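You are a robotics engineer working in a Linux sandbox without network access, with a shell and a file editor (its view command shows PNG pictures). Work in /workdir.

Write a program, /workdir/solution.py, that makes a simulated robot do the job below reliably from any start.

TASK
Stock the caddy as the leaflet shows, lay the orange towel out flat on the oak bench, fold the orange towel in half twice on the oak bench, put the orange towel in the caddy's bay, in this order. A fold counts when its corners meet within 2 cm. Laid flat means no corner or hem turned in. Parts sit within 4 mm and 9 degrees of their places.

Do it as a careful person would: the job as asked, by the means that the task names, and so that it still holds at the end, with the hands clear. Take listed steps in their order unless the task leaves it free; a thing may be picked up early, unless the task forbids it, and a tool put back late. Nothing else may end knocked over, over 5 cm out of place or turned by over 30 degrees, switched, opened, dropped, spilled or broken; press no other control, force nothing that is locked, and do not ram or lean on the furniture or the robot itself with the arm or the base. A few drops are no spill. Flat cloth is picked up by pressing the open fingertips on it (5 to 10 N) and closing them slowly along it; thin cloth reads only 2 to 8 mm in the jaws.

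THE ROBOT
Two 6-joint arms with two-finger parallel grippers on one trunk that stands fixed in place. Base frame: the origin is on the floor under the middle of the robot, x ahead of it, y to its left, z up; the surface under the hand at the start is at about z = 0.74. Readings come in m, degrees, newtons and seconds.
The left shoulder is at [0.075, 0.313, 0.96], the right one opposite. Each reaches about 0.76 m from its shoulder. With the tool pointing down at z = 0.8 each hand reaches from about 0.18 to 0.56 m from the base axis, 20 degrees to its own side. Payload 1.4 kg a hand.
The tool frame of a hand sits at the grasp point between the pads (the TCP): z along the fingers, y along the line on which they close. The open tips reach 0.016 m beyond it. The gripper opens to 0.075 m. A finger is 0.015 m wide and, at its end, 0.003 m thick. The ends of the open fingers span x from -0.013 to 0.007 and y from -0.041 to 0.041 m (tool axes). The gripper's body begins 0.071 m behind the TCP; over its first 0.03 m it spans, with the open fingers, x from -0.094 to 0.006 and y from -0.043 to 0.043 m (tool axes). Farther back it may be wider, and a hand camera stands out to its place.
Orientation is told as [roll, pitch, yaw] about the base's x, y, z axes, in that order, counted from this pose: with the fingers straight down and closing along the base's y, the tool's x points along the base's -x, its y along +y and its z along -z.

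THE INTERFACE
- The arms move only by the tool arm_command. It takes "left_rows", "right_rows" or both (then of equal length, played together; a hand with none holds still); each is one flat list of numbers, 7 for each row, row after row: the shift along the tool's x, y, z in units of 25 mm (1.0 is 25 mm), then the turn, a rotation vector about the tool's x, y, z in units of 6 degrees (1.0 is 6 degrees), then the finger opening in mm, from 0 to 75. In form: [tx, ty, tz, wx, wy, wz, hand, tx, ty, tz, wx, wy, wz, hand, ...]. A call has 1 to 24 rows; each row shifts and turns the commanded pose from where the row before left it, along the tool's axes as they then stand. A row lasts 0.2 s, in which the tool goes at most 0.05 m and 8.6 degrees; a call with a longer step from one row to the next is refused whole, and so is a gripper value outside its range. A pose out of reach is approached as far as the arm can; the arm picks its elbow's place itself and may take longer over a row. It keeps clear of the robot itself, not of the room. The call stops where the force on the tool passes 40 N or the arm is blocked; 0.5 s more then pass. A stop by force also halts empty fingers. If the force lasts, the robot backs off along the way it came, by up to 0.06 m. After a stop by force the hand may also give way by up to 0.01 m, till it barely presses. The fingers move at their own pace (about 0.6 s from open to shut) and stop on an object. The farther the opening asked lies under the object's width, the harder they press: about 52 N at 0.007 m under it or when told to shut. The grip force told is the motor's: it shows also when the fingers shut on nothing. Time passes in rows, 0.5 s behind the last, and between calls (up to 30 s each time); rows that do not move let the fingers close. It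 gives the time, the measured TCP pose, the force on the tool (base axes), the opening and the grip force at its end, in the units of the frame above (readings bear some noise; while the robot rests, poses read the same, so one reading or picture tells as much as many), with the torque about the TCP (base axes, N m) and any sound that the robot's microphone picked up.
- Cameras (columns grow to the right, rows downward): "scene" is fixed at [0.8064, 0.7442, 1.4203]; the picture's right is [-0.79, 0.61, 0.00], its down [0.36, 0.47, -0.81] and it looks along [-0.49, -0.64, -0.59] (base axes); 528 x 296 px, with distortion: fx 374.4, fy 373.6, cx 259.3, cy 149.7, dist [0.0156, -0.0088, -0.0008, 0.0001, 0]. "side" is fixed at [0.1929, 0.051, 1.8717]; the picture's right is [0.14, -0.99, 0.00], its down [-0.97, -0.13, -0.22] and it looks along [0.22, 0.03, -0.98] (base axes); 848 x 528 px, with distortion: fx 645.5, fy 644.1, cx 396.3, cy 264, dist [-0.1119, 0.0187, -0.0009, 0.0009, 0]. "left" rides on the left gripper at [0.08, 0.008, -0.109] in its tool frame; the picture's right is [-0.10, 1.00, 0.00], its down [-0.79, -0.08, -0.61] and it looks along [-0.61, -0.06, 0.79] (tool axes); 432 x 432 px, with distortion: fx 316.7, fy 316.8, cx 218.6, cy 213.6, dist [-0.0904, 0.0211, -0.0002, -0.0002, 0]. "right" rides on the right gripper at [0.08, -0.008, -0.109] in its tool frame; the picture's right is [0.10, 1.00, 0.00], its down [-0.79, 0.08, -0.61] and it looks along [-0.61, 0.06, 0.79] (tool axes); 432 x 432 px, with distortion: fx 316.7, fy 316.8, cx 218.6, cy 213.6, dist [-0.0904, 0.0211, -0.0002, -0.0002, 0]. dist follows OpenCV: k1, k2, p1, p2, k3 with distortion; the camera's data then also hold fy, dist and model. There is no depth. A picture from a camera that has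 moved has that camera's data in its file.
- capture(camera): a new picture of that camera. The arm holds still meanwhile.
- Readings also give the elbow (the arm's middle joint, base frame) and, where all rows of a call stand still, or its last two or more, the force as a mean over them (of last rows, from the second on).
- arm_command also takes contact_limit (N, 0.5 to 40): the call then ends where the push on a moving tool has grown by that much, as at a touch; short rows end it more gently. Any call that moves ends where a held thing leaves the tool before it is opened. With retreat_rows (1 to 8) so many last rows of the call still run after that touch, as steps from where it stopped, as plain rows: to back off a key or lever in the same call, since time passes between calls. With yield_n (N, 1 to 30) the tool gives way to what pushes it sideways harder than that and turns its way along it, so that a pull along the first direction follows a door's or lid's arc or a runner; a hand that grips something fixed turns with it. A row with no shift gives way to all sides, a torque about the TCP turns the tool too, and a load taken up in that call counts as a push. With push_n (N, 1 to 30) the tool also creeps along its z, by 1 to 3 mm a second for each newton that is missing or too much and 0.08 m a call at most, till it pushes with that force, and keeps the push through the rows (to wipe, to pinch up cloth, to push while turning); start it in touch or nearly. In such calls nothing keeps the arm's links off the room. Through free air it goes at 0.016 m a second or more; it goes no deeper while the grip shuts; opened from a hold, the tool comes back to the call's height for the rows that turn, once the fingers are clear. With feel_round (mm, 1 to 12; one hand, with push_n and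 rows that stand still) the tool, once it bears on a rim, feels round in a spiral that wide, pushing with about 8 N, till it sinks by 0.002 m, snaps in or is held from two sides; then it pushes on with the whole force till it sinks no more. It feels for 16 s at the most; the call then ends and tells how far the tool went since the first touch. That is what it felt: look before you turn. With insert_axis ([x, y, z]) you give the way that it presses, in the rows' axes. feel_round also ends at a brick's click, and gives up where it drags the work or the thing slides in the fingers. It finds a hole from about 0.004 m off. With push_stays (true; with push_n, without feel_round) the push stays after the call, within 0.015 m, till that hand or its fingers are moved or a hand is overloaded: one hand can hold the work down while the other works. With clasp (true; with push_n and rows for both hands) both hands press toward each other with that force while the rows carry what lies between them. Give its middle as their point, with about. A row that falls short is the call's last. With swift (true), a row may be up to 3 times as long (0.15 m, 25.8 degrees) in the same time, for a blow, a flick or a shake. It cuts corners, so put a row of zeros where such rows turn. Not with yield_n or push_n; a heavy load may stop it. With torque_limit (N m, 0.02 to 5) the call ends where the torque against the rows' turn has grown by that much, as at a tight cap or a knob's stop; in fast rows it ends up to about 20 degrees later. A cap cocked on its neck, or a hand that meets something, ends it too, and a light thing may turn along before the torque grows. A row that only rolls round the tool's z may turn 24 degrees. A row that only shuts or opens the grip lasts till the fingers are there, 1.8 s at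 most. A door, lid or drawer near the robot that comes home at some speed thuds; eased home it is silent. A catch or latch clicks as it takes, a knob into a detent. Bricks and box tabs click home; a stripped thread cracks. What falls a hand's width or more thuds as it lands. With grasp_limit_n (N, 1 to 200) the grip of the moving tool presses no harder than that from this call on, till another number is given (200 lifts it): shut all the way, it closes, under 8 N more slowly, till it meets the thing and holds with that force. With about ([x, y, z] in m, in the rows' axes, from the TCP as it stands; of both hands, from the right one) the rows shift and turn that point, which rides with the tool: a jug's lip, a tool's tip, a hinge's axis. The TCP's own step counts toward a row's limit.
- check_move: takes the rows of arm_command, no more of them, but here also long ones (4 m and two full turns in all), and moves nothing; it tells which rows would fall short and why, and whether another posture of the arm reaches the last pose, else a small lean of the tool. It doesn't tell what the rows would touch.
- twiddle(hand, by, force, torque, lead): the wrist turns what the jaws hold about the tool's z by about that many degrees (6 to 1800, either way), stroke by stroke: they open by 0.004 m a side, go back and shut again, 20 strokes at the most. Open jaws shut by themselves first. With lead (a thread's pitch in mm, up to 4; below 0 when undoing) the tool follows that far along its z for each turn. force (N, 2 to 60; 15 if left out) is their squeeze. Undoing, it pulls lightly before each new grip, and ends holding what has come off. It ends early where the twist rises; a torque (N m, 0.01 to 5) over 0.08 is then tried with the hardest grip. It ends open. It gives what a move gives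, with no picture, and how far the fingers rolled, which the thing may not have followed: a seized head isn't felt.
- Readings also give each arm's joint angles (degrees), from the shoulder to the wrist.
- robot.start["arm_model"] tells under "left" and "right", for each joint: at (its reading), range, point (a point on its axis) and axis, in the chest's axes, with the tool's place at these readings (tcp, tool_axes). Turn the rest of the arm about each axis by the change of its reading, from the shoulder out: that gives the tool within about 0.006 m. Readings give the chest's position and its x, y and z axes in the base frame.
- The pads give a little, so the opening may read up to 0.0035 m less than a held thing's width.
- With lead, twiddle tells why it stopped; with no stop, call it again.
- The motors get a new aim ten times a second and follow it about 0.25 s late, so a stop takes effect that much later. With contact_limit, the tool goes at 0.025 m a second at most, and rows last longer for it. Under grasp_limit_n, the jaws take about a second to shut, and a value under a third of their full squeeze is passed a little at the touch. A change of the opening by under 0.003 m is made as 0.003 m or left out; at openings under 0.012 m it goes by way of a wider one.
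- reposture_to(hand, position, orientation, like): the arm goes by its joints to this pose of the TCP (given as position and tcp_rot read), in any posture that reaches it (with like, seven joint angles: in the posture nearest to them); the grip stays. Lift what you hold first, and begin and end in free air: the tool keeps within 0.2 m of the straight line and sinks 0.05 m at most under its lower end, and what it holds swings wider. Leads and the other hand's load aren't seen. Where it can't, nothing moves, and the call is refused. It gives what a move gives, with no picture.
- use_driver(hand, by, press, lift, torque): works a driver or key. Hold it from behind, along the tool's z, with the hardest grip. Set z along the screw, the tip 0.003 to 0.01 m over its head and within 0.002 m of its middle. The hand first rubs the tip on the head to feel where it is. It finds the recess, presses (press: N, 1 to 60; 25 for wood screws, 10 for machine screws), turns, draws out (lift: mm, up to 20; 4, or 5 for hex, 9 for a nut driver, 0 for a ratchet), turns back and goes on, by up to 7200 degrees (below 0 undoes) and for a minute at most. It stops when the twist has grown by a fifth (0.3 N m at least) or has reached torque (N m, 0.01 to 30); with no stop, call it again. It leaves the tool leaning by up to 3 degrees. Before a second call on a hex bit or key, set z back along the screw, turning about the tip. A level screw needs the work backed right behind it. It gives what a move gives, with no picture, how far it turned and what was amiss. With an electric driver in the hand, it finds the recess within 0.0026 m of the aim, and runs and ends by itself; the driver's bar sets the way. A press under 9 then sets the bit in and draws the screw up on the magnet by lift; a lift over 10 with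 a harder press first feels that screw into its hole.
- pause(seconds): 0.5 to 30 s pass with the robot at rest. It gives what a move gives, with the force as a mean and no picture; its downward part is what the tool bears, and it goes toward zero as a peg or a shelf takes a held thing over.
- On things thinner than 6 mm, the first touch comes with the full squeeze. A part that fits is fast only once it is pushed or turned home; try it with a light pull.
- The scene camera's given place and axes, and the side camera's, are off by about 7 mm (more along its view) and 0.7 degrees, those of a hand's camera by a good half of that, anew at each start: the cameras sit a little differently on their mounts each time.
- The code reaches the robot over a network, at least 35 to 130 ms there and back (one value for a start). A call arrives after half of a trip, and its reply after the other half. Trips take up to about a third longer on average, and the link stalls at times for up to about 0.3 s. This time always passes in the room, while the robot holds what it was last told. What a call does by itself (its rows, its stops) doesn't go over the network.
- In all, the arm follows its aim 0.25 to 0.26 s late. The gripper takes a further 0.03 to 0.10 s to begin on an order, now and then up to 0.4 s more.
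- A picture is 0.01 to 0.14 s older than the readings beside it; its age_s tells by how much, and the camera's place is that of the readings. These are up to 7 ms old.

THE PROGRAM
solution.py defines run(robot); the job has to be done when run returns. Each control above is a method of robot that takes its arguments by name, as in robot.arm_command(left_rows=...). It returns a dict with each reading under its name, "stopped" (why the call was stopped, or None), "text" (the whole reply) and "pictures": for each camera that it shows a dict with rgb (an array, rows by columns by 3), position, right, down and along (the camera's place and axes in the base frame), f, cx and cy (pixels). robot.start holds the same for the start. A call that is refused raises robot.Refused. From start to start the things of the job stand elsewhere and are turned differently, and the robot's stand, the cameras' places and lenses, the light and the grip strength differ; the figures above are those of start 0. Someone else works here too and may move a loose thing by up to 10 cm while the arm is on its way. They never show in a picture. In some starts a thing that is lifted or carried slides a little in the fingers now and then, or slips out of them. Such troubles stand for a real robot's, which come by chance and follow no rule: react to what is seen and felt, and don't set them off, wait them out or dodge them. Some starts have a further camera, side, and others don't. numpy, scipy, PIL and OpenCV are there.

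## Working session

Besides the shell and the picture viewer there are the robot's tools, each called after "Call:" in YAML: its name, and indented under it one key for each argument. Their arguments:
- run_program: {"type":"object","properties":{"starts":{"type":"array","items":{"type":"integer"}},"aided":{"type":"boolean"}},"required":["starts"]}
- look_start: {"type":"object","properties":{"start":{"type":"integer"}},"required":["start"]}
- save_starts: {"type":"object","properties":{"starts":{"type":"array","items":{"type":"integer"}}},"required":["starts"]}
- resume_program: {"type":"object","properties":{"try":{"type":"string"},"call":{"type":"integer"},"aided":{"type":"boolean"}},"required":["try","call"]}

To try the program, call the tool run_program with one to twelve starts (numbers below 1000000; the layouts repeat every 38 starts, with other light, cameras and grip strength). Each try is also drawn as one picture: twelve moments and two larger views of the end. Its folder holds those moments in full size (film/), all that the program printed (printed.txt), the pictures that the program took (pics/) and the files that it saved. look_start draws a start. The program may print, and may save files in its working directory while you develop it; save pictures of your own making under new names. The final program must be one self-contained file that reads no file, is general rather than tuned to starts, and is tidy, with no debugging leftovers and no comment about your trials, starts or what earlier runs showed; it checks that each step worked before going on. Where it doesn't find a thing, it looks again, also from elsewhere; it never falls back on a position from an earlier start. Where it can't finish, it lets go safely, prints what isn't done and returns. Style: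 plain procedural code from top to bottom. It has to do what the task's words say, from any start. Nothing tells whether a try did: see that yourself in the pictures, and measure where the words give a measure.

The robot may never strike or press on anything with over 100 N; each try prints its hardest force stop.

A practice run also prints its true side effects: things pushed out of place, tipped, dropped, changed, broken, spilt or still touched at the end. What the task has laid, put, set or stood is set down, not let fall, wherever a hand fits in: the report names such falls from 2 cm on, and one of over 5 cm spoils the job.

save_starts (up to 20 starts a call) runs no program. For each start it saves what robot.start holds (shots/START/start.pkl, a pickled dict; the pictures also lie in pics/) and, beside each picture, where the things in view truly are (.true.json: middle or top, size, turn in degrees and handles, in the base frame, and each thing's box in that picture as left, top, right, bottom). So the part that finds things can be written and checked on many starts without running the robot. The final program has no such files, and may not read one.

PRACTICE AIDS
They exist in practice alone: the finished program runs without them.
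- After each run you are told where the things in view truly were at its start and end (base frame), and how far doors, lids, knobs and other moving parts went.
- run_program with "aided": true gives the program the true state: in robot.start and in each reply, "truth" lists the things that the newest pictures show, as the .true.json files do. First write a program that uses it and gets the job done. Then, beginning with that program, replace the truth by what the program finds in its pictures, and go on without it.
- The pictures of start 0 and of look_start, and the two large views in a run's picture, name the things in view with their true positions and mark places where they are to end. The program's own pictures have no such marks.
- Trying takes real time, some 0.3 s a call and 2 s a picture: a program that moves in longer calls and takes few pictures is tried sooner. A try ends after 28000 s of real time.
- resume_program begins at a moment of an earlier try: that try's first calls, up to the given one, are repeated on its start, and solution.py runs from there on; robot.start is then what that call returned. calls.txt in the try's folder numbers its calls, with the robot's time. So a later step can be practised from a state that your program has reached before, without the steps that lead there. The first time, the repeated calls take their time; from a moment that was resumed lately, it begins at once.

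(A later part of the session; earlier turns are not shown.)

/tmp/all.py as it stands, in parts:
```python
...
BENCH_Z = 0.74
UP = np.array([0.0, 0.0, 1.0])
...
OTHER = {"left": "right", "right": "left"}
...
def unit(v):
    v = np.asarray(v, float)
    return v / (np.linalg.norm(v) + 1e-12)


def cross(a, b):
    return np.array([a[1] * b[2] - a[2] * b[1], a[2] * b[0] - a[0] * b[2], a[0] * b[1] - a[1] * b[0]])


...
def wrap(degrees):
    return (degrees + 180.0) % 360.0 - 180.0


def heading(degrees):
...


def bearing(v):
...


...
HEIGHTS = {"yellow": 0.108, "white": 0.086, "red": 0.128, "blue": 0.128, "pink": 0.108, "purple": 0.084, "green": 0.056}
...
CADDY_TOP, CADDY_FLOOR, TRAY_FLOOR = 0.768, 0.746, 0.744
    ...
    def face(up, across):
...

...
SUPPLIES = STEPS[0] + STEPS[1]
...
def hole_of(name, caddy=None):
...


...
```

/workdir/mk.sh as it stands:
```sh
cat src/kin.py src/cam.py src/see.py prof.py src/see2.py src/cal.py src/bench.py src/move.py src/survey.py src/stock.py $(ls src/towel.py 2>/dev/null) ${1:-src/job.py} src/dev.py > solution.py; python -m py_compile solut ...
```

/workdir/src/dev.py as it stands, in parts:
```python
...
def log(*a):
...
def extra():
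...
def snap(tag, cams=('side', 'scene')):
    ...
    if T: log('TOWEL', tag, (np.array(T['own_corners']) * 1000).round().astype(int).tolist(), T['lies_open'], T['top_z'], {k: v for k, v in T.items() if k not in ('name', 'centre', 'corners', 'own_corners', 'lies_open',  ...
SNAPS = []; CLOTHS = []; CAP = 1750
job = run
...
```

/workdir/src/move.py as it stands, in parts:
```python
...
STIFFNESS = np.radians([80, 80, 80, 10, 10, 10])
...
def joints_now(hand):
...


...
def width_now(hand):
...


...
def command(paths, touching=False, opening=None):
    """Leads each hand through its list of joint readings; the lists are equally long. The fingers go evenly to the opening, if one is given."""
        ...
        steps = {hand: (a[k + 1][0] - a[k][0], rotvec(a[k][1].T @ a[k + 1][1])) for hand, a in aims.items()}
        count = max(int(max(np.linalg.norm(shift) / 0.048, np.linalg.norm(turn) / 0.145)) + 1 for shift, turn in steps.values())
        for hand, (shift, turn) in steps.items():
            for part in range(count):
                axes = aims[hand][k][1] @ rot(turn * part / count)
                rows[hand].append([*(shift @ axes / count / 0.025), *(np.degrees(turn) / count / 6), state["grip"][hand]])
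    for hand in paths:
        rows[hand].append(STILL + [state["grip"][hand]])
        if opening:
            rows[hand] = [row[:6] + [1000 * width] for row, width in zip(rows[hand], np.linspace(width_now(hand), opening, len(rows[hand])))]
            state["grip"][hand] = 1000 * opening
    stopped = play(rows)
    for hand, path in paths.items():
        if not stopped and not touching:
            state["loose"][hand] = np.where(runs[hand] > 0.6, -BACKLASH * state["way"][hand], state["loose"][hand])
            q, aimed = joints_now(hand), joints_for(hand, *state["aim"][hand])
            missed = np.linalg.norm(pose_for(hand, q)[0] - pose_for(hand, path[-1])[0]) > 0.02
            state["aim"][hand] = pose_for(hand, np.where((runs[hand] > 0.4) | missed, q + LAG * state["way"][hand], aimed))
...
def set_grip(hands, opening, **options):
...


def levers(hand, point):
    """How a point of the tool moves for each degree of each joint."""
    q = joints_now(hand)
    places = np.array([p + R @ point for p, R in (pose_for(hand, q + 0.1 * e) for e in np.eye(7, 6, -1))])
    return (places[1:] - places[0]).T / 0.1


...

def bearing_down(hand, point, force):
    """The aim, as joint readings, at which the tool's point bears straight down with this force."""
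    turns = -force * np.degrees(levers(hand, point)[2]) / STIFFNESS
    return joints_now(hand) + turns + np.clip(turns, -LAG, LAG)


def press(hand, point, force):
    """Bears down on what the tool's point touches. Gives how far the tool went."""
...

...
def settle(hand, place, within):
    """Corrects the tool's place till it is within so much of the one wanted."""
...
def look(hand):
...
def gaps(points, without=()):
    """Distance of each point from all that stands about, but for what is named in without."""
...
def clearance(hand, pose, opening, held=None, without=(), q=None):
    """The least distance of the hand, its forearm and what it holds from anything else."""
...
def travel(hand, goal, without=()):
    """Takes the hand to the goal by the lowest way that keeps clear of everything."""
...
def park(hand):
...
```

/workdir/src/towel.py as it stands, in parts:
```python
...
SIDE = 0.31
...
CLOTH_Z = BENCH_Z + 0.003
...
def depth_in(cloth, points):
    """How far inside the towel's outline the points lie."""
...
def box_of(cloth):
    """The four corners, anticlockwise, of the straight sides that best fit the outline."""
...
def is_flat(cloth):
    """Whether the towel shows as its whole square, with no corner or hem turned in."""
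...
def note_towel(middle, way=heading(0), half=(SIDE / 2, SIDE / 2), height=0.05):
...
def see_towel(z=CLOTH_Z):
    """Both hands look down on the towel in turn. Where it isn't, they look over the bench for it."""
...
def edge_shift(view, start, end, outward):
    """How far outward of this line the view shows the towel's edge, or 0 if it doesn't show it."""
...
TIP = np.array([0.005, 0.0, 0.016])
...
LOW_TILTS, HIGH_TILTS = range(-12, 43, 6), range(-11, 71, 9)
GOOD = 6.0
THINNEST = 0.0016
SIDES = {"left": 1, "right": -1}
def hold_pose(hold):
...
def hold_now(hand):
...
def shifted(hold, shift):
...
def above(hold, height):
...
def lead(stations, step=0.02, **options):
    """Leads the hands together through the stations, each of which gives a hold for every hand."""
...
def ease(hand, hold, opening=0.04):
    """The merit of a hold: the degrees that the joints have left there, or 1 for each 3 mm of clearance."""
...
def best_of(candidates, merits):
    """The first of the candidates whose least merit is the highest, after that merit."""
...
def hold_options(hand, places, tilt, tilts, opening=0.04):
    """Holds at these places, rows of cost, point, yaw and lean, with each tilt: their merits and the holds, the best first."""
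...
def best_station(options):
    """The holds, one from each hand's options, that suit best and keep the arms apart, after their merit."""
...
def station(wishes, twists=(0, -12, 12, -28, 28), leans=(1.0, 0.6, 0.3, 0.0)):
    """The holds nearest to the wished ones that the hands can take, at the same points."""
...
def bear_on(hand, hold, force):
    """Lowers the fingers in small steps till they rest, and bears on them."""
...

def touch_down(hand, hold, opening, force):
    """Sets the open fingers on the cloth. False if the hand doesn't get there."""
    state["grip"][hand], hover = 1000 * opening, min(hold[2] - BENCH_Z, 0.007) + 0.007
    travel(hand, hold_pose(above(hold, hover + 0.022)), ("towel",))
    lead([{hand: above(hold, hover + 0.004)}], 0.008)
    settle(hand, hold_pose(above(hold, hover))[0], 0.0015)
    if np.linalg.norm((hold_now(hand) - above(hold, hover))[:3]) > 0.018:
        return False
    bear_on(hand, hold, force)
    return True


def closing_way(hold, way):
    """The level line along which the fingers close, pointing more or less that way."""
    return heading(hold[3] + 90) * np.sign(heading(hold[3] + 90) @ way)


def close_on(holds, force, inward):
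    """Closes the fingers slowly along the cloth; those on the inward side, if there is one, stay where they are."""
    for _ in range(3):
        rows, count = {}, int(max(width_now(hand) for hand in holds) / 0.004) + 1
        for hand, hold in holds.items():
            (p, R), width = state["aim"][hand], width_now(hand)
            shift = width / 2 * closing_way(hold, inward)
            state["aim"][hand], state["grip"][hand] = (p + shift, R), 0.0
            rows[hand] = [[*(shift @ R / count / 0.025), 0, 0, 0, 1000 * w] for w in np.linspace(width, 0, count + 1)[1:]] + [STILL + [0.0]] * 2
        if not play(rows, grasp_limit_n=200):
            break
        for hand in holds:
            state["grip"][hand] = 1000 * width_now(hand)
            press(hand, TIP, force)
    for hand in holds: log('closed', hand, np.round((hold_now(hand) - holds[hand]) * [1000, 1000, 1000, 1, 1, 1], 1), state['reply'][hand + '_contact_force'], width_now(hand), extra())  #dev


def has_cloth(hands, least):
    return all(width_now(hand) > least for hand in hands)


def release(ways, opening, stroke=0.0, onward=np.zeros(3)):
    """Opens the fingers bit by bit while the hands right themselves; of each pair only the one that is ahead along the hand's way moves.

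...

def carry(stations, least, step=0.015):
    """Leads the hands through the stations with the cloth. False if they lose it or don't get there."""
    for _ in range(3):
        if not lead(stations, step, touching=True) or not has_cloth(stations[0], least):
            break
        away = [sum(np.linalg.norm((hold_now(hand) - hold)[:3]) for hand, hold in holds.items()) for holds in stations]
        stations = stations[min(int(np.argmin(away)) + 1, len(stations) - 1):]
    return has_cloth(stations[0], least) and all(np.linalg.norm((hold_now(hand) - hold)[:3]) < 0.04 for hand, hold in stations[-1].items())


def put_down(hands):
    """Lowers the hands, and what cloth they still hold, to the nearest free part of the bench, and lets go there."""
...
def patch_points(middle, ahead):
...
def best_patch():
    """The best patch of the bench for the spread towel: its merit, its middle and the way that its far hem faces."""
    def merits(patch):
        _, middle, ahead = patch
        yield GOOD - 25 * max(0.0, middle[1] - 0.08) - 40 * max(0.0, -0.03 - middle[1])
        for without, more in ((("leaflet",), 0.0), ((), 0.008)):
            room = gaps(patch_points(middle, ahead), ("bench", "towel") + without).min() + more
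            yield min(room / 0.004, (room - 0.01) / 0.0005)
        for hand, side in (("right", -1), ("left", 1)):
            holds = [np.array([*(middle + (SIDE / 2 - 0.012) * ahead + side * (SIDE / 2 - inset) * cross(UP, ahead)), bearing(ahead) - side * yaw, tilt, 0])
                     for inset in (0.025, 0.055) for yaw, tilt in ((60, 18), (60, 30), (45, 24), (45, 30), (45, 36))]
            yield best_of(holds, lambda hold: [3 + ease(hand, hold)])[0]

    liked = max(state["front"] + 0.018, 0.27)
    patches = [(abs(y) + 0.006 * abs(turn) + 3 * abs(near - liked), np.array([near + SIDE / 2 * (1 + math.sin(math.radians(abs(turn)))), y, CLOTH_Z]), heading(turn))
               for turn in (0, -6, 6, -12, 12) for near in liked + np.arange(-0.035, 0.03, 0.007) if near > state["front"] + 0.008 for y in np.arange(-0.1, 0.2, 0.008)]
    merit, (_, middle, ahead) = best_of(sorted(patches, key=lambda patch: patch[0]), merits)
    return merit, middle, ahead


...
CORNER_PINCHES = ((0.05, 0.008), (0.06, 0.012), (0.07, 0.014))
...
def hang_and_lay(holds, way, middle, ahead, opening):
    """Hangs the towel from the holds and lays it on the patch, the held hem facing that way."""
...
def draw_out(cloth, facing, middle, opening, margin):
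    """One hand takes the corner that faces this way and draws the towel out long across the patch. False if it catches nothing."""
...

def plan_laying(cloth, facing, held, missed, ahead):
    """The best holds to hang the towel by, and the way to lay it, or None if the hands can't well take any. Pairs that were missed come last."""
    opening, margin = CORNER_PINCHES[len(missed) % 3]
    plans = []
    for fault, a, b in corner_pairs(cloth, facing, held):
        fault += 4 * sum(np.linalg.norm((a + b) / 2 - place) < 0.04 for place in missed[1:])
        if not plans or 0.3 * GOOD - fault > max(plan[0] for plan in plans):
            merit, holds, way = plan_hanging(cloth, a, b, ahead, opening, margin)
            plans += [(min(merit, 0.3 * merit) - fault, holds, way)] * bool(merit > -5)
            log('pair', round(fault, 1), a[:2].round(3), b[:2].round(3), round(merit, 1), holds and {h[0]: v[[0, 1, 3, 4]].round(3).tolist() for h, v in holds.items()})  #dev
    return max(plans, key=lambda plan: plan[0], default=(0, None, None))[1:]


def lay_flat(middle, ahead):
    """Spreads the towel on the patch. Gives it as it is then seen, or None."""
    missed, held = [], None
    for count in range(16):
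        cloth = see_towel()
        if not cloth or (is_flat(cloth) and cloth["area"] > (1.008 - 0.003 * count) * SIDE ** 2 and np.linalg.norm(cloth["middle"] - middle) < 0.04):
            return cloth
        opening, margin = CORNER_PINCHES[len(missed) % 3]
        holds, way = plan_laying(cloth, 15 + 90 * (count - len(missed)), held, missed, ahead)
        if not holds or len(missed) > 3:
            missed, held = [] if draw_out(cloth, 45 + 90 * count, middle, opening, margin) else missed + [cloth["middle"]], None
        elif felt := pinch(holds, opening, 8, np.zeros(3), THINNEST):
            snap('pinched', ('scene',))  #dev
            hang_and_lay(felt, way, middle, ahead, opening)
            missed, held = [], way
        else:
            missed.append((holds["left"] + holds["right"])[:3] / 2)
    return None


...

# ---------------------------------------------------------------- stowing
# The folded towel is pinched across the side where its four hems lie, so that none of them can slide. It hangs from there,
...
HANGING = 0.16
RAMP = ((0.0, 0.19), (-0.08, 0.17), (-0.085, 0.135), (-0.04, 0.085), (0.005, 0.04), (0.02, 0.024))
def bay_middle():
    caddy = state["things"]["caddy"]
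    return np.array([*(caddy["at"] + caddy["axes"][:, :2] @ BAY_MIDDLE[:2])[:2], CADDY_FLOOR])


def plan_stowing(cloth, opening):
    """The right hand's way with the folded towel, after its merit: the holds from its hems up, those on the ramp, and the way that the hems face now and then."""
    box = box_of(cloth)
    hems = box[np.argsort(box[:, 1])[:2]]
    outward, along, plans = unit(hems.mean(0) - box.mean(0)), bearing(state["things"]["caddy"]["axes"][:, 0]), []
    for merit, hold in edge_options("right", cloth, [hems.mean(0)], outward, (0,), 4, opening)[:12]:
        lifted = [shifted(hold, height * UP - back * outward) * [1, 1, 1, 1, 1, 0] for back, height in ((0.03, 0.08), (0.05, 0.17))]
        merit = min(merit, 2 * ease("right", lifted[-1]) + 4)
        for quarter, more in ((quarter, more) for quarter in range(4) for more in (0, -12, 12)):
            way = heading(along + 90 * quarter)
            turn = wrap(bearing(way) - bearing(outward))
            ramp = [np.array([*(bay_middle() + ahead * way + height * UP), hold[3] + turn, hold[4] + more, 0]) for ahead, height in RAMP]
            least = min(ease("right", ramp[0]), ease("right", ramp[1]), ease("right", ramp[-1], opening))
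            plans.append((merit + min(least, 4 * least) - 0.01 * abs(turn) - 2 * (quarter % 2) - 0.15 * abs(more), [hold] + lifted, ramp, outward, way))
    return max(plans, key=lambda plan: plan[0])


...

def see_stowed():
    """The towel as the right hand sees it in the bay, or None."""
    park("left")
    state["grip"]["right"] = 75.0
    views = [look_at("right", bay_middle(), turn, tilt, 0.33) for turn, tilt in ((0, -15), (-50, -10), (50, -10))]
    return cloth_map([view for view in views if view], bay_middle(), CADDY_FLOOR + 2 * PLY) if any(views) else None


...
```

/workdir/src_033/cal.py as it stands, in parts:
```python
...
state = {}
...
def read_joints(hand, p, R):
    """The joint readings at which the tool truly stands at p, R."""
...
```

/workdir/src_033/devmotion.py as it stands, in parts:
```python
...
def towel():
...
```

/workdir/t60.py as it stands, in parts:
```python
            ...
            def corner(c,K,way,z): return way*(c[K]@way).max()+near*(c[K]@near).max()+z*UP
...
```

```bash
cd /workdir && rm -rf src_034 && cp -r src src_034 && python - <<'EOF'
import re
def sub(path, old, new, n=1):
    s=open(path).read(); assert s.count(old)==n,(path,old[:60],s.count(old)); open(path,'w').write(s.replace(old,new))
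M='src/move.py'; T='src/towel.py'
sub(M,"        if opening:\n","        if opening is not None:\n")
sub(M,'''def levers(hand, point):
    """How a point of the tool moves for each degree of each joint."""
    q = joints_now(hand)
''','''def levers(hand, point, q=None):
    """How a point of the tool moves for each degree of each joint."""
    q = joints_now(hand) if q is None else q
''')
sub(M,'''def bearing_down(hand, point, force):
    """The aim, as joint readings, at which the tool's point bears straight down with this force."""
    turns = -force * np.degrees(levers(hand, point)[2]) / STIFFNESS
''','''def give_of(hand, point, force, q=None):
    """How far the joints give when the tool's point bears straight down with this force."""
    return -force * np.degrees(levers(hand, point, q)[2]) / STIFFNESS


def bearing_down(hand, point, force):
    """The aim, as joint readings, at which the tool's point bears straight down with this force."""
    turns = give_of(hand, point, force)
''')
s=open(T).read()
a=s.index('def touch_down('); b=s.index('def carry(')
s=s[:a]+'''def touch_down(hand, hold, opening, force):
    """Sets the open fingers on the cloth. False if something is in the way or the hand doesn't get there."""
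    if clearance(hand, hold_pose(hold), opening, None, ("towel", "bench")) < 0:
        log('IN THE WAY', hand, hold.round(3))  #dev
        return False
    state["grip"][hand], hover = 1000 * opening, min(hold[2] - BENCH_Z, 0.007) + 0.007
    travel(hand, hold_pose(above(hold, hover + 0.022)), ("towel",))
    lead([{hand: above(hold, hover + 0.004)}], 0.008)
    settle(hand, hold_pose(above(hold, hover))[0], 0.0015)
    if np.linalg.norm((hold_now(hand) - above(hold, hover))[:3]) > 0.018:
        return False
    bear_on(hand, hold, force)
    return True


def rub(ways, force, opening=None):
    """Leads each hand through its holds while the fingertips bear down with this force."""
    paths = {hand: [read_joints(hand, *hold_pose(hold)) for hold in holds] for hand, holds in ways.items()}
    return command({hand: [q + give_of(hand, TIP, force, q) for q in path] for hand, path in paths.items()}, True, opening)


def closing_way(hold, way):
    """The level line along which the fingers close, pointing more or less that way."""
    return heading(hold[3] + 90) * np.sign(heading(hold[3] + 90) @ way)


def closed_to(width, hold, opening, inward, scoop):
    """The hold once the fingers have closed to this width, the inner one standing still. The hand leans on, up to the scoop's angle, to keep the outer one down."""
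    first = math.radians(abs(hold[5]))
    lean = min(math.asin(min(1.0, opening * math.sin(first) / max(width, 0.001))), max(first, math.radians(scoop)))
    shift = (opening * math.cos(first) - width * math.cos(lean)) / 2 * closing_way(hold, inward)
    return np.append(shifted(hold, shift)[:5], math.copysign(math.degrees(lean), hold[5]))


def scoop_for(hand, hold, opening, inward, most):
    """The most that the hand can lean over while its fingers close."""
    return next((scoop for scoop in range(most, 15, -8) if ease(hand, closed_to(0.014, hold, opening, inward, scoop), 0.025) > 0), 0)


def close_on(holds, opening, force, inward, most):
    """Closes the fingers slowly along the cloth; those on the inward side, if there is one, stay where they are."""
    for _ in range(3):
        ways, count = {}, int(max(width_now(hand) for hand in holds) / 0.004) + 1
        for hand, hold in holds.items():
            scoop = scoop_for(hand, hold, opening, inward, most)
            way = np.array([closed_to(width, hold, opening, inward, scoop) for width in np.linspace(width_now(hand), 0, count + 1)])
            ways[hand] = hold_now(hand) + way[1:] - way[0]
        if not (rub(ways, force, 0.0) or set_grip(holds, 0.0)):
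            break
        for hand in holds:
            state["grip"][hand] = 1000 * width_now(hand)
            press(hand, TIP, force)
    for hand in holds: log('closed', hand, np.round((hold_now(hand) - holds[hand]) * [1000, 1000, 1000, 1, 1, 1], 1), state['reply'][hand + '_contact_force'], width_now(hand), 'scoop', scoop, extra())  #dev


def has_cloth(hands, least):
    return all(width_now(hand) > least for hand in hands)


def release(ways, opening, stroke=0.0, onward=np.zeros(3), rise=0.0):
    """Opens the fingers bit by bit while the hands right themselves; of each pair only the one that is ahead along the hand's way moves.

    The other then rises by so much and strokes flat what they held, along that way and onward, and the hands go up."""
    holds = {hand: hold_now(hand) for hand in ways}
    ways = {hand: closing_way(holds[hand], way) for hand, way in ways.items()}
    stations = [{hand: shifted(hold, part * (opening - width_now(hand)) / 2 * ways[hand]) * [1, 1, 1, 1, 1, (1 - part) ** 2] for hand, hold in holds.items()}
                for part in np.linspace(0, 1, 9)[1:]]
    lead(stations, touching=True, opening=opening)
    snap('opened', ('scene',))  #dev
    risen = {hand: above(hold, rise) for hand, hold in stations[-1].items()}
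    stroked = {hand: shifted(hold, stroke * (unit(ways[hand] + onward) + 0.2 * UP)) for hand, hold in risen.items()}
    if stroke:
        lead([risen] * bool(rise) + [stroked], 0.006, touching=True)
    lead([{hand: above(hold, 0.025) for hand, hold in stroked.items()}, station({hand: above(hold, 0.06) for hand, hold in stations[-1].items()}, (0,))], 0.012)


def pinch(holds, opening, force, inward, least, scoop=0):
    """Presses the open fingers on the cloth, closes them along it and lifts a little. Lets go again if the jaws hold too little.

    Gives the holds with the fingers shut where the inner one stood, at the height at which each hand has felt the cloth."""
    if all(touch_down(hand, hold, opening, force) for hand, hold in holds.items()):
        for hand in holds: look(hand)  #dev
        felt = {hand: np.array([*(hold_now(hand) + np.pad(opening / 2 * closing_way(hold, inward), (0, 3)))[:2],
                                CLOTH_Z + np.clip(hold_now(hand)[2] - hold[2], -0.004, 0.003), *hold[3:]]) for hand, hold in holds.items()}
        close_on(holds, opening, force, inward, scoop)
        if scoop: snap('scooped', ('scene',)); [look(hand) for hand in holds]  #dev
        lead([{hand: np.array([*hold_now(hand)[:2], hold[2] + 0.01, *hold[3:]]) for hand, hold in holds.items()}], 0.004)
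        if has_cloth(holds, least):
            return felt
    log('PINCH FAILED', [width_now(hand) for hand in holds])  #dev
    release({hand: -inward for hand in holds}, opening)
    return None


'''+s[b:]
open(T,'w').write(s)

sub(T,'''        for without, more in ((("leaflet",), 0.0), ((), 0.008)):
            room = gaps(patch_points(middle, ahead), ("bench", "towel") + without).min() + more
            yield min(room / 0.004, (room - 0.01) / 0.0005)
''','''        for without, more, liked in ((("leaflet",), 0.0, 0.04), ((), 0.008, 0.024)):
            room = gaps(patch_points(middle, ahead), ("bench", "towel") + without).min() + more
            yield min(GOOD * room / liked, (room - 0.01) / 0.0005)
''')
sub(T,"    liked = max(state[\"front\"] + 0.018, 0.27)\n","    best = max(state[\"front\"] + 0.018, 0.27)\n")
sub(T,"3 * abs(near - liked)","3 * abs(near - best)")
sub(T,"for near in liked + np","for near in best + np")

s=open(T).read()
a=s.index('def lay_flat('); b=s.index('# ---------------------------------------------------------------- stowing')
s=s[:a]+'''def is_ready(cloth, middle, ahead, passes):
    """Whether the towel lies flat on its patch, with room round it to be folded. Less is asked with each pass that was made."""
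    planned, room = (gaps(points, ("bench", "towel", "leaflet")).min() for points in (patch_points(middle, ahead), cloth["outline"]))
    log('room', round(planned, 3), round(room, 3), round(cloth["outline"][:, 0].min() - state["front"], 3))  #dev
    return (is_flat(cloth) and cloth["area"] > (1.008 - 0.003 * passes) * SIDE ** 2 and np.linalg.norm(cloth["middle"] - middle) < 0.04
            and room > min(planned - 0.01, 0.024) - 0.002 * passes and cloth["outline"][:, 0].min() > state["front"] - 0.012 - 0.002 * passes)


def lay_flat(middle, ahead, held):
    """Spreads the towel on the patch, best not by the hem that faces the way held. Gives it as it is then seen, or None.

    A towel that lies doubled opens only when its top layer alone is caught, so it is pinched more finely."""
    missed, thick = [], 0
    for count in range(20):
        cloth = see_towel()
        if not cloth or is_ready(cloth, middle, ahead, count):
            return cloth
        doubled = held is not None and cloth["area"] < 0.6 * SIDE ** 2
        opening, margin = CORNER_PINCHES[len(missed) % 3]
        opening -= 0.006 * (doubled + thick)
        holds, way = plan_laying(cloth, 15 + 90 * (count - len(missed) - thick), held, missed, ahead, opening, margin)
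        if not holds or len(missed) > 3 or cloth["area"] < 0.32 * SIDE ** 2:
            missed, thick, held = [] if draw_out(cloth, 225 + 90 * (count - len(missed)), middle, opening, margin) else missed + [cloth["middle"]], 0, None
        elif not (felt := pinch(holds, opening, 8, np.zeros(3), THINNEST)):
            missed.append((holds["left"] + holds["right"])[:3] / 2)
        elif doubled and thick < 2 and has_cloth(holds, 0.0058):
            log('THICK')  #dev
            release({hand: np.zeros(3) for hand in holds}, opening)
            thick += 1
        else:
            snap('pinched', ('scene',))  #dev
            hang_and_lay(felt, way, middle, ahead, 0.05)
            missed, thick, held = [], 0, way
    return None


# ---------------------------------------------------------------- folding
# A hem is pinched across, with the outer finger on the bench just beyond it, so that only a curl stands in the jaws.
# It is carried over in an arc, and the hand leans on to lay that curl out flat.

ARC = ((0.14, 0.045), (0.37, 0.08), (0.63, 0.08), (0.84, 0.05), (0.97, 0.012), (1.0, 0.0))
PLY = 0.006
# By the number of layers: the opening, the push, how far beyond the hem and how much lower the outer fingertip stands,
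# how far the hand leans over as it closes, and the least that the shut jaws read when they hold them all.
PINCHES = {1: {"opening": 0.048, "push": 7, "beyond": 0.005, "step": 0.0035, "scoop": 0, "least": THINNEST},
           2: {"opening": 0.054, "push": 12, "beyond": 0.006, "step": 0.0075, "scoop": 32, "least": 0.0035},
           4: {"opening": 0.074, "push": 12, "beyond": 0.008, "step": 0.013, "scoop": 32, "least": 0.007}}


def leaning(yaw, way, angle):
    """The lean that lays the hand over toward the way."""
    return -angle * float(heading(yaw + 90) @ way)


def edge_options(hand, cloth, points, outward, twists, how):
    """Holds across the towel's edge at one of these points and with one of these twists, the first liked best."""
    opening, places = how["opening"], []
    for rank, point in enumerate(points):
        edge = point + np.clip(depth_in(cloth, [point])[0], -0.01, 0.01) * outward
        for order, twist in enumerate(twists):
            out = heading(bearing(outward) + twist)
            middle = np.array([*(edge + (how["beyond"] / (out @ outward) - opening / 2) * out)[:2], BENCH_Z + how["step"] / 2])
            places += [(0.8 * rank + 0.6 * order, middle, yaw, leaning(yaw, out, math.degrees(how["step"] / opening))) for yaw in wrap(bearing(out) + np.array([-90, 90]))]
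    options = hold_options(hand, places, 10, LOW_TILTS, opening)
    return sorted(((merit - 0.15 * (how["scoop"] - scoop_for(hand, hold, opening, -outward, how["scoop"])), hold) for merit, hold in options), key=lambda option: -option[0])


def pinch_hem(holds, inward, how):
    return pinch(holds, how["opening"], how["push"], inward, how["least"], how["scoop"])


def mirrored(vector, way):
    return vector - 2 * (vector @ way) * way


def arc(holds, ends, way, parts):
    """The stations on which the hands carry a hem over to the ends."""
    stations = []
    for part, height in parts:
        wishes = {}
        for hand, hold in holds.items():
            yaw = hold[3] + part * wrap(bearing(mirrored(heading(hold[3]), way)) - hold[3])
            wishes[hand] = np.array([*(hold[:3] + part * (ends[hand] - hold[:3]) + height * UP), yaw, min(hold[4], 20), leaning(yaw, way, 35 * part)])
        stations.append(station(wishes))
    return stations


def turn_over(holds, ends, way, layers, edges):
    """Carries the held hem over to lie at the ends. Twice on the way each hand looks at the edges, rows of two ends and the way outward, that it is to meet."""
    ends = {hand: np.array([*end[:2], holds[hand][2] + 2 * layers * PLY]) for hand, end in ends.items()}
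    moved = {hand: np.zeros(3) for hand in holds}
    for parts, step, most in ((ARC[:4], 0.015, 0.04), (ARC[4:5], 0.01, 0.015), (ARC[5:], 0.006, 0)):
        stations = arc(holds, {hand: end + moved[hand] for hand, end in ends.items()}, way, parts)
        if not carry(stations, 0.7 * PINCHES[layers]["least"], step):
            return put_down(holds)
        for hand in holds if most else ():
            view = look(hand)
            for start, end, outward in edges[hand]:
                moved[hand] += np.clip(edge_shift(view, start + moved[hand], end + moved[hand], outward), -most, most) * outward
        if most: snap('over' if most > 0.02 else 'low', ('scene',))  #dev
    for hand, hold in stations[-1].items():
        settle(hand, hold_pose(hold)[0], 0.002)
        log('down', hand, np.round(hold_now(hand), 4), np.round(hold, 4)); look(hand)  #dev
    snap('down', ('scene',))  #dev
    release({hand: way for hand in holds}, PINCHES[layers]["opening"] + 0.012, 0.03, rise=0.006)


def fold_once(cloth, misses):
    """Both hands take the far corners and lay them on the near ones.

    The top layer is laid a little to the right: it is the inner one of the second fold, and then comes out longer on the left."""
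    box = box_of(cloth)
    near, far = (dict(zip(("right", "left"), sorted(part, key=lambda corner: corner[1]))) for part in np.split(box[np.argsort(box[:, 0])], 2))
    way = unit(sum(near.values()) - sum(far.values()))
    outward = {hand: unit(far[hand] - far[OTHER[hand]]) for hand in far}
    how = dict(PINCHES[1], opening=PINCHES[1]["opening"] + 0.006 * misses)
    merit, holds = best_station({hand: edge_options(hand, cloth, far[hand] - np.outer((0.01, 0.025, 0.045), outward[hand]), -way, side * np.array([45, 37, 55, 30]), how)
                                 for hand, side in SIDES.items()})
    log('fold1', round(merit, 1), holds)  #dev
    holds = pinch_hem(holds, way, how)
    if holds:
        log('holds', holds); snap('1pinched', ('scene',))  #dev
        aims = {"left": 0.002 * way + 0.004 * outward["right"], "right": 0.007 * way + 0.009 * outward["right"]}
        ends = {hand: near[hand] + mirrored(hold[:3] - far[hand], way) + aims[hand] for hand, hold in holds.items()}
        edges = {hand: [(corner - 0.01 * outward[hand], corner - 0.05 * outward[hand], way), (corner - 0.006 * way, corner - 0.036 * way, outward[hand])] for hand, corner in near.items()}
        note_towel(box.mean(0) + SIDE / 4 * way, way, (SIDE / 4, SIDE / 2))
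        turn_over(holds, ends, way, 1, edges)


def fold_again(cloth, misses):
    """One hand takes the strip's left end, near its loose corners, and lays it on the right end."""
    box = box_of(cloth)
    met, taken = (part[np.argsort(part[:, 0])] for part in np.split(box[np.argsort(box[:, 1])], 2))
    way, across, plans = unit(met.mean(0) - taken.mean(0)), unit(met[1] - met[0]), []
    how = dict(PINCHES[2], opening=PINCHES[2]["opening"] + 0.006 * misses)
    for hand in OTHER:
        merit, hold = edge_options(hand, cloth, taken[0] + np.outer((0.042, 0.06, 0.078), unit(taken[1] - taken[0])), -way, (0, -12, 12), how)[0]
        ends = [(0.06 * (30 - lean), met[0] + mirrored(hold[:3] - taken[0], way) + 0.025 * UP, hold[3], leaning(hold[3], way, lean)) for lean in (30, 15, 0)]
        plans.append((min(merit, hold_options(hand, ends, 10, LOW_TILTS)[0][0]), hand, hold))
    log('fold2', how['opening'], [(round(p[0], 1), p[1], p[2].round(3)) for p in plans])  #dev
    _, hand, hold = max(plans, key=lambda plan: plan[0])
    holds = pinch_hem({hand: hold}, way, how)
    if holds:
        log('holds', holds); snap('2pinched', ('scene',))  #dev
        note_towel(box.mean(0) + SIDE / 4 * way, way, (SIDE / 4, SIDE / 4))
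        end = met[0] + mirrored(holds[hand][:3] - taken[0], way) - 0.003 * way - 0.004 * across
        turn_over(holds, {hand: end}, way, 2, {hand: [(met[0] + 0.008 * across, met[0] + 0.06 * across, way)]})


'''+s[b:]
a=s.index('def plan_stowing('); b=s.index('def see_stowed(')
s=s[:a]+'''def hem_options(cloth):
    """The right hand's holds across the four hems of the folded towel, and the way that these face."""
    box = box_of(cloth)
    hems = sorted(box[np.argsort(box[:, 1])[:2]], key=lambda corner: corner[0])
    outward = unit(sum(hems) / 2 - box.mean(0))
    points = hems[0] + np.outer((VAR['near'], 0.078), unit(hems[1] - hems[0]))
    return edge_options("right", cloth, points, outward, (0,), PINCHES[4])[:12], outward


def shove(cloth):
    """Sets the open fingers on the folded towel and slides it to the left, away from the supplies."""
    start, shift = np.array([*cloth["middle"][:2], BENCH_Z + PINCHES[4]["step"]]), 0.09 * heading(90)
    options = [(hand, np.array([*start, yaw, tilt, 0])) for yaw in (0, -20, 20, -40, 40) for tilt in sorted(LOW_TILTS, key=abs) for hand in ("right", "left")]
    hand, hold = best_of(options, lambda option: (ease(option[0], shifted(option[1], part * shift), 0.07) for part in (0, 1)))[1]
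    log('shove', hand, hold.round(3))  #dev
    park(OTHER[hand])
    if touch_down(hand, hold, 0.07, 5):
        rub({hand: [shifted(hold_now(hand), part * shift) for part in np.linspace(0, 1, 16)[1:]]}, 5)
        note_towel(start + shift, half=(SIDE / 4, SIDE / 4))
    lead([{hand: above(hold_now(hand), 0.05)}], 0.008)


def plan_stowing(cloth):
    """The right hand's way with the folded towel: the holds from its hems up, those on the ramp, and the way that the hems face now and then."""
    (options, outward), along, plans = hem_options(cloth), bearing(state["things"]["caddy"]["axes"][:, 0]), []
    along = bearing(outward) if VAR['bench'] is not None else along  #dev
    for merit, hold in options:
        lifted = [shifted(hold, height * UP - back * outward) * [1, 1, 1, 1, 1, 0] for back, height in ((0.03, 0.08), (0.05, 0.17))]
        merit, aside = min(merit, 2 * ease("right", lifted[-1]) + 4), (hold[:3] - box_of(cloth).mean(0)) @ cross(UP, outward)
        for quarter, more in ((quarter, more) for quarter in range(4) for more in (0, -12, 12)):
            way = heading(along + 90 * quarter)
            turn = wrap(bearing(way) - bearing(outward))
            ramp = [np.array([*(bay_middle() + ahead * way + aside * cross(UP, way) + height * UP), hold[3] + turn, hold[4] + more, 0]) for ahead, height in RAMP]
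            least = min(ease("right", ramp[0]), ease("right", ramp[1]), ease("right", ramp[-1], PINCHES[4]["opening"]))
            plans.append((merit + min(least, 4 * least) - 0.01 * abs(turn) - 2 * (quarter % 2) - 0.15 * abs(more), [hold] + lifted, ramp, way))
    merit, holds, ramp, way = max(plans, key=lambda plan: plan[0])
    for hold, most in zip(ramp[-3:], (VAR['lean'] * 0.5, VAR['lean'], VAR['lean'])):
        hold[5] = next((lean for part in (1, 0.7, 0.4) for lean in [leaning(hold[3], way, part * most)] if ease("right", np.append(hold[:5], lean)) > 2), 0)
    log('stow', VAR['near'], round(merit, 1), holds[0].round(3), way.round(2), ramp[-1].round(3))  #dev
    return holds, ramp, outward, way


def over_supplies(start, end):
    """The stations on which the hanging towel passes over the supplies that stand between these two holds."""
    line = np.linspace(start[:2], end[:2], 20)
    tops = [CADDY_FLOOR + HEIGHTS[name] for name in SUPPLIES if np.linalg.norm(line - hole_of(name)[:2], axis=1).min() < 0.125]
    tops = [] if VAR['bench'] is not None else tops  #dev
    return [station({"right": np.array([*point, max(tops) + HANGING, start[3], start[4], 0])}, (0, -15, 15, -30, 30, -50, 50)) for point in line[[0, 10, 19]]] if tops else []


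def stow(cloth):
    """The right hand carries the twice folded towel into the caddy's bay. False if it doesn't catch all the layers."""
    (hold, *lifted), ramp, outward, way = plan_stowing(cloth)
    least = PINCHES[4]["least"] / 2
    if not pinch_hem({"right": hold}, -outward, PINCHES[4]):
        return False
    snap('3pinched', ('scene',))  #dev
    done = carry([{"right": step} for step in lifted], least)
    snap('3up', ('scene',)); look('right')  #dev
    done = done and carry(over_supplies(lifted[-1], ramp[0]) + [{"right": ramp[0]}], least, 0.02)
    if done and carry([{"right": step} for step in ramp[1:]], least, 0.01):
        snap('3down', ('scene',)); look('right')  #dev
        release({"right": way}, PINCHES[4]["opening"])
        note_towel(bay_middle(), way, (SIDE / 4, SIDE / 4))
    else:
        put_down(["right"])
    return True


'''+s[b:]
open(T,'w').write(s)
sub(T,'''def plan_laying(cloth, facing, held, missed, ahead):
    """The best holds to hang the towel by, and the way to lay it, or None if the hands can't well take any. Pairs that were missed come last."""
    opening, margin = CORNER_PINCHES[len(missed) % 3]
''','''def plan_laying(cloth, facing, held, missed, ahead, opening, margin):
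    """The best holds to hang the towel by, and the way to lay it, or None if the hands can't well take any. Pairs that were missed come last."""
''')
sub(T,'''    caddy = state["things"]["caddy"]
    return np.array([*(caddy''','''    caddy = state["things"]["caddy"]
    if VAR['bench'] is not None: return VAR['bench']  #dev
    return np.array([*(caddy''')
sub('src/dev.py',"SNAPS = []; CLOTHS = []; CAP = 1750","SNAPS = []; CLOTHS = []; CAP = 1750; VAR = dict(near=0.078, lean=32, bench=None)")
EOF
grep -n "hang_and_lay\|release(" src/towel.py | head -20; sed -n 400,414p src/stock.py; cat src/cal.py | sed -n 1,60p
```

```text
316:def release(ways, opening, stroke=0.0, onward=np.zeros(3), rise=0.0):
347:    release({hand: -inward for hand in holds}, opening)
372:    release({hand: np.zeros(3) for hand in hands}, 0.05)
488:def hang_and_lay(holds, way, middle, ahead, opening):
514:        release({hand: side * left for hand, side in SIDES.items()}, opening, 0.022, way)
536:        release({hand: way}, opening)
592:            release({hand: np.zeros(3) for hand in holds}, opening)
596:            hang_and_lay(felt, way, middle, ahead, 0.05)
669:    release({hand: way for hand in holds}, PINCHES[layers]["opening"] + 0.012, 0.03, rise=0.006)
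790:        release({"right": way}, PINCHES[4]["opening"])
            place, here, there = plan_handover(name, at, hole)
            if place is None:
                return False
            handed_over = pick("left", name, here) and set_down("left", place, there)
        for hand in OTHER:
            if holding(hand):
                log('ASIDE', name, hand)  #dev
                put_aside(hand)
            if holding(hand):
                return False
            if state["held"][hand]:
                log('LOST', name, hand, state['reply']['text'][:300])  #dev
                state["held"][hand] = None
                set_grip([hand], 0.075)
    return False


# ---------------------------------------------------------------- calibration
# The readings come from the motors. Each arm has nineteen unknowns, fitted to all that the cameras saw:
# six joint offsets and a twist of the hand (degrees), shifts of the hand and of the whole arm (mm),
# and the turn (degrees) and shift (mm) of its camera on the mount.

UNKNOWN_SIZES = np.array([0.11, 0.11, 0.08, 2.9, 1.8, 2.4, 0.9, 0.6, 0.5, 0.9, 0.7, 0.9, 0.7, 0.3, 0.3, 0.3, 2.5, 2.6, 4.2])
UNKNOWNS = len(UNKNOWN_SIZES)
USUAL_POSTURE = np.array([0.0, 25.0, 80.0, 75.0, 90.0, 0.0])
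VIEW_NOISE = np.array([0.0008] * 3 + [math.radians(0.12)] * 3)
FINGERTIP = np.array([0.0063, 0.0397, 0.016])
state = {}


@functools.lru_cache(8)
def base_error(hand, pitch, swing, roll):
    """The shift and tilt of the whole arm by which the readings are about right in the usual posture, despite the wrist's offsets."""
    usual = pose_for(hand, USUAL_POSTURE + [0, 0, 0, pitch, swing, roll])[0] - pose_for(hand, USUAL_POSTURE)[0]
    return np.array([0.0035, 0.00135 * swing, -0.0013]) - usual, rot(np.radians([0.044 * pitch * np.sign(ARM_BASE[hand][1]), -0.86, 0]))


def true_pose(hand, q, unknowns=None):
    """Where the tool truly is at these joint readings."""
    u = state["unknowns"][hand] if unknowns is None else unknowns
    upper, fore, wrist = np.sin(np.radians([q[1], q[1] + q[2] - FOREARM_BEND, q[1] + q[2] + q[3]]))
    sag = [0.0032 * q[0] - 0.226 * u[4] + 0.031 * u[5], 0.93 + 0.29 * upper - 0.4 * fore, 0.5 * fore - 0.375, 0.4 + 0.55 * wrist, 0.0071 * (90 - q[4]), 0]
    p, R = pose_for(hand, q + sag + u[:6])
    R = R @ rot(UP * math.radians(u[6]))
    shift, tilt = base_error(hand, *u[3:6])
    p = p + shift + (R @ (u[7:10] + [-0.8, 0, -1.24]) + u[10:13] - 1.6 * heading(q[0])) / 1000.0
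    return ARM_BASE[hand] + tilt @ (p - ARM_BASE[hand]), tilt @ R


def read_joints(hand, p, R):
    """The joint readings at which the tool truly stands at p, R."""
    aim, axes = p, R
    for _ in range(4):
        q = joints_for(hand, aim, axes)
        (got, got_axes), (plain, plain_axes) = true_pose(hand, q), pose_for(hand, q)
        aim, axes = p + plain - got, plain_axes @ got_axes.T @ R
    return joints_for(hand, aim, axes)


def mount_of(hand, unknowns=None):
    u = state["unknowns"][hand] if unknowns is None else unknowns
    place, axes = state["mount"][hand]
    return place + axes @ u[16:] / 1000.0, axes @ rot(np.radians(u[13:16]))


def camera_pose(hand, q, unknowns=None):
    p, R = true_pose(hand, q, unknowns)
    place, axes = mount_of(hand, unknowns)
    return p + R @ place, R @ axes


def finger_points(opening):
    """Corners of the two fingers and of the bar behind them, in tool axes."""
    blade = np.array([[0.008, 0, 0.016], [0.008, 0.003, 0.016], [-0.008, 0, 0.016], [-0.014, 0, 0.011], [-0.09, 0, -0.04],
                      [-0.09, 0.012, -0.045], [-0.044, 0.028, -0.042], [0.002, 0.009, -0.042], [0.002, 0, -0.042], [-0.09, 0.02, -0.07], [-0.02, 0.028, -0.07]])
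```

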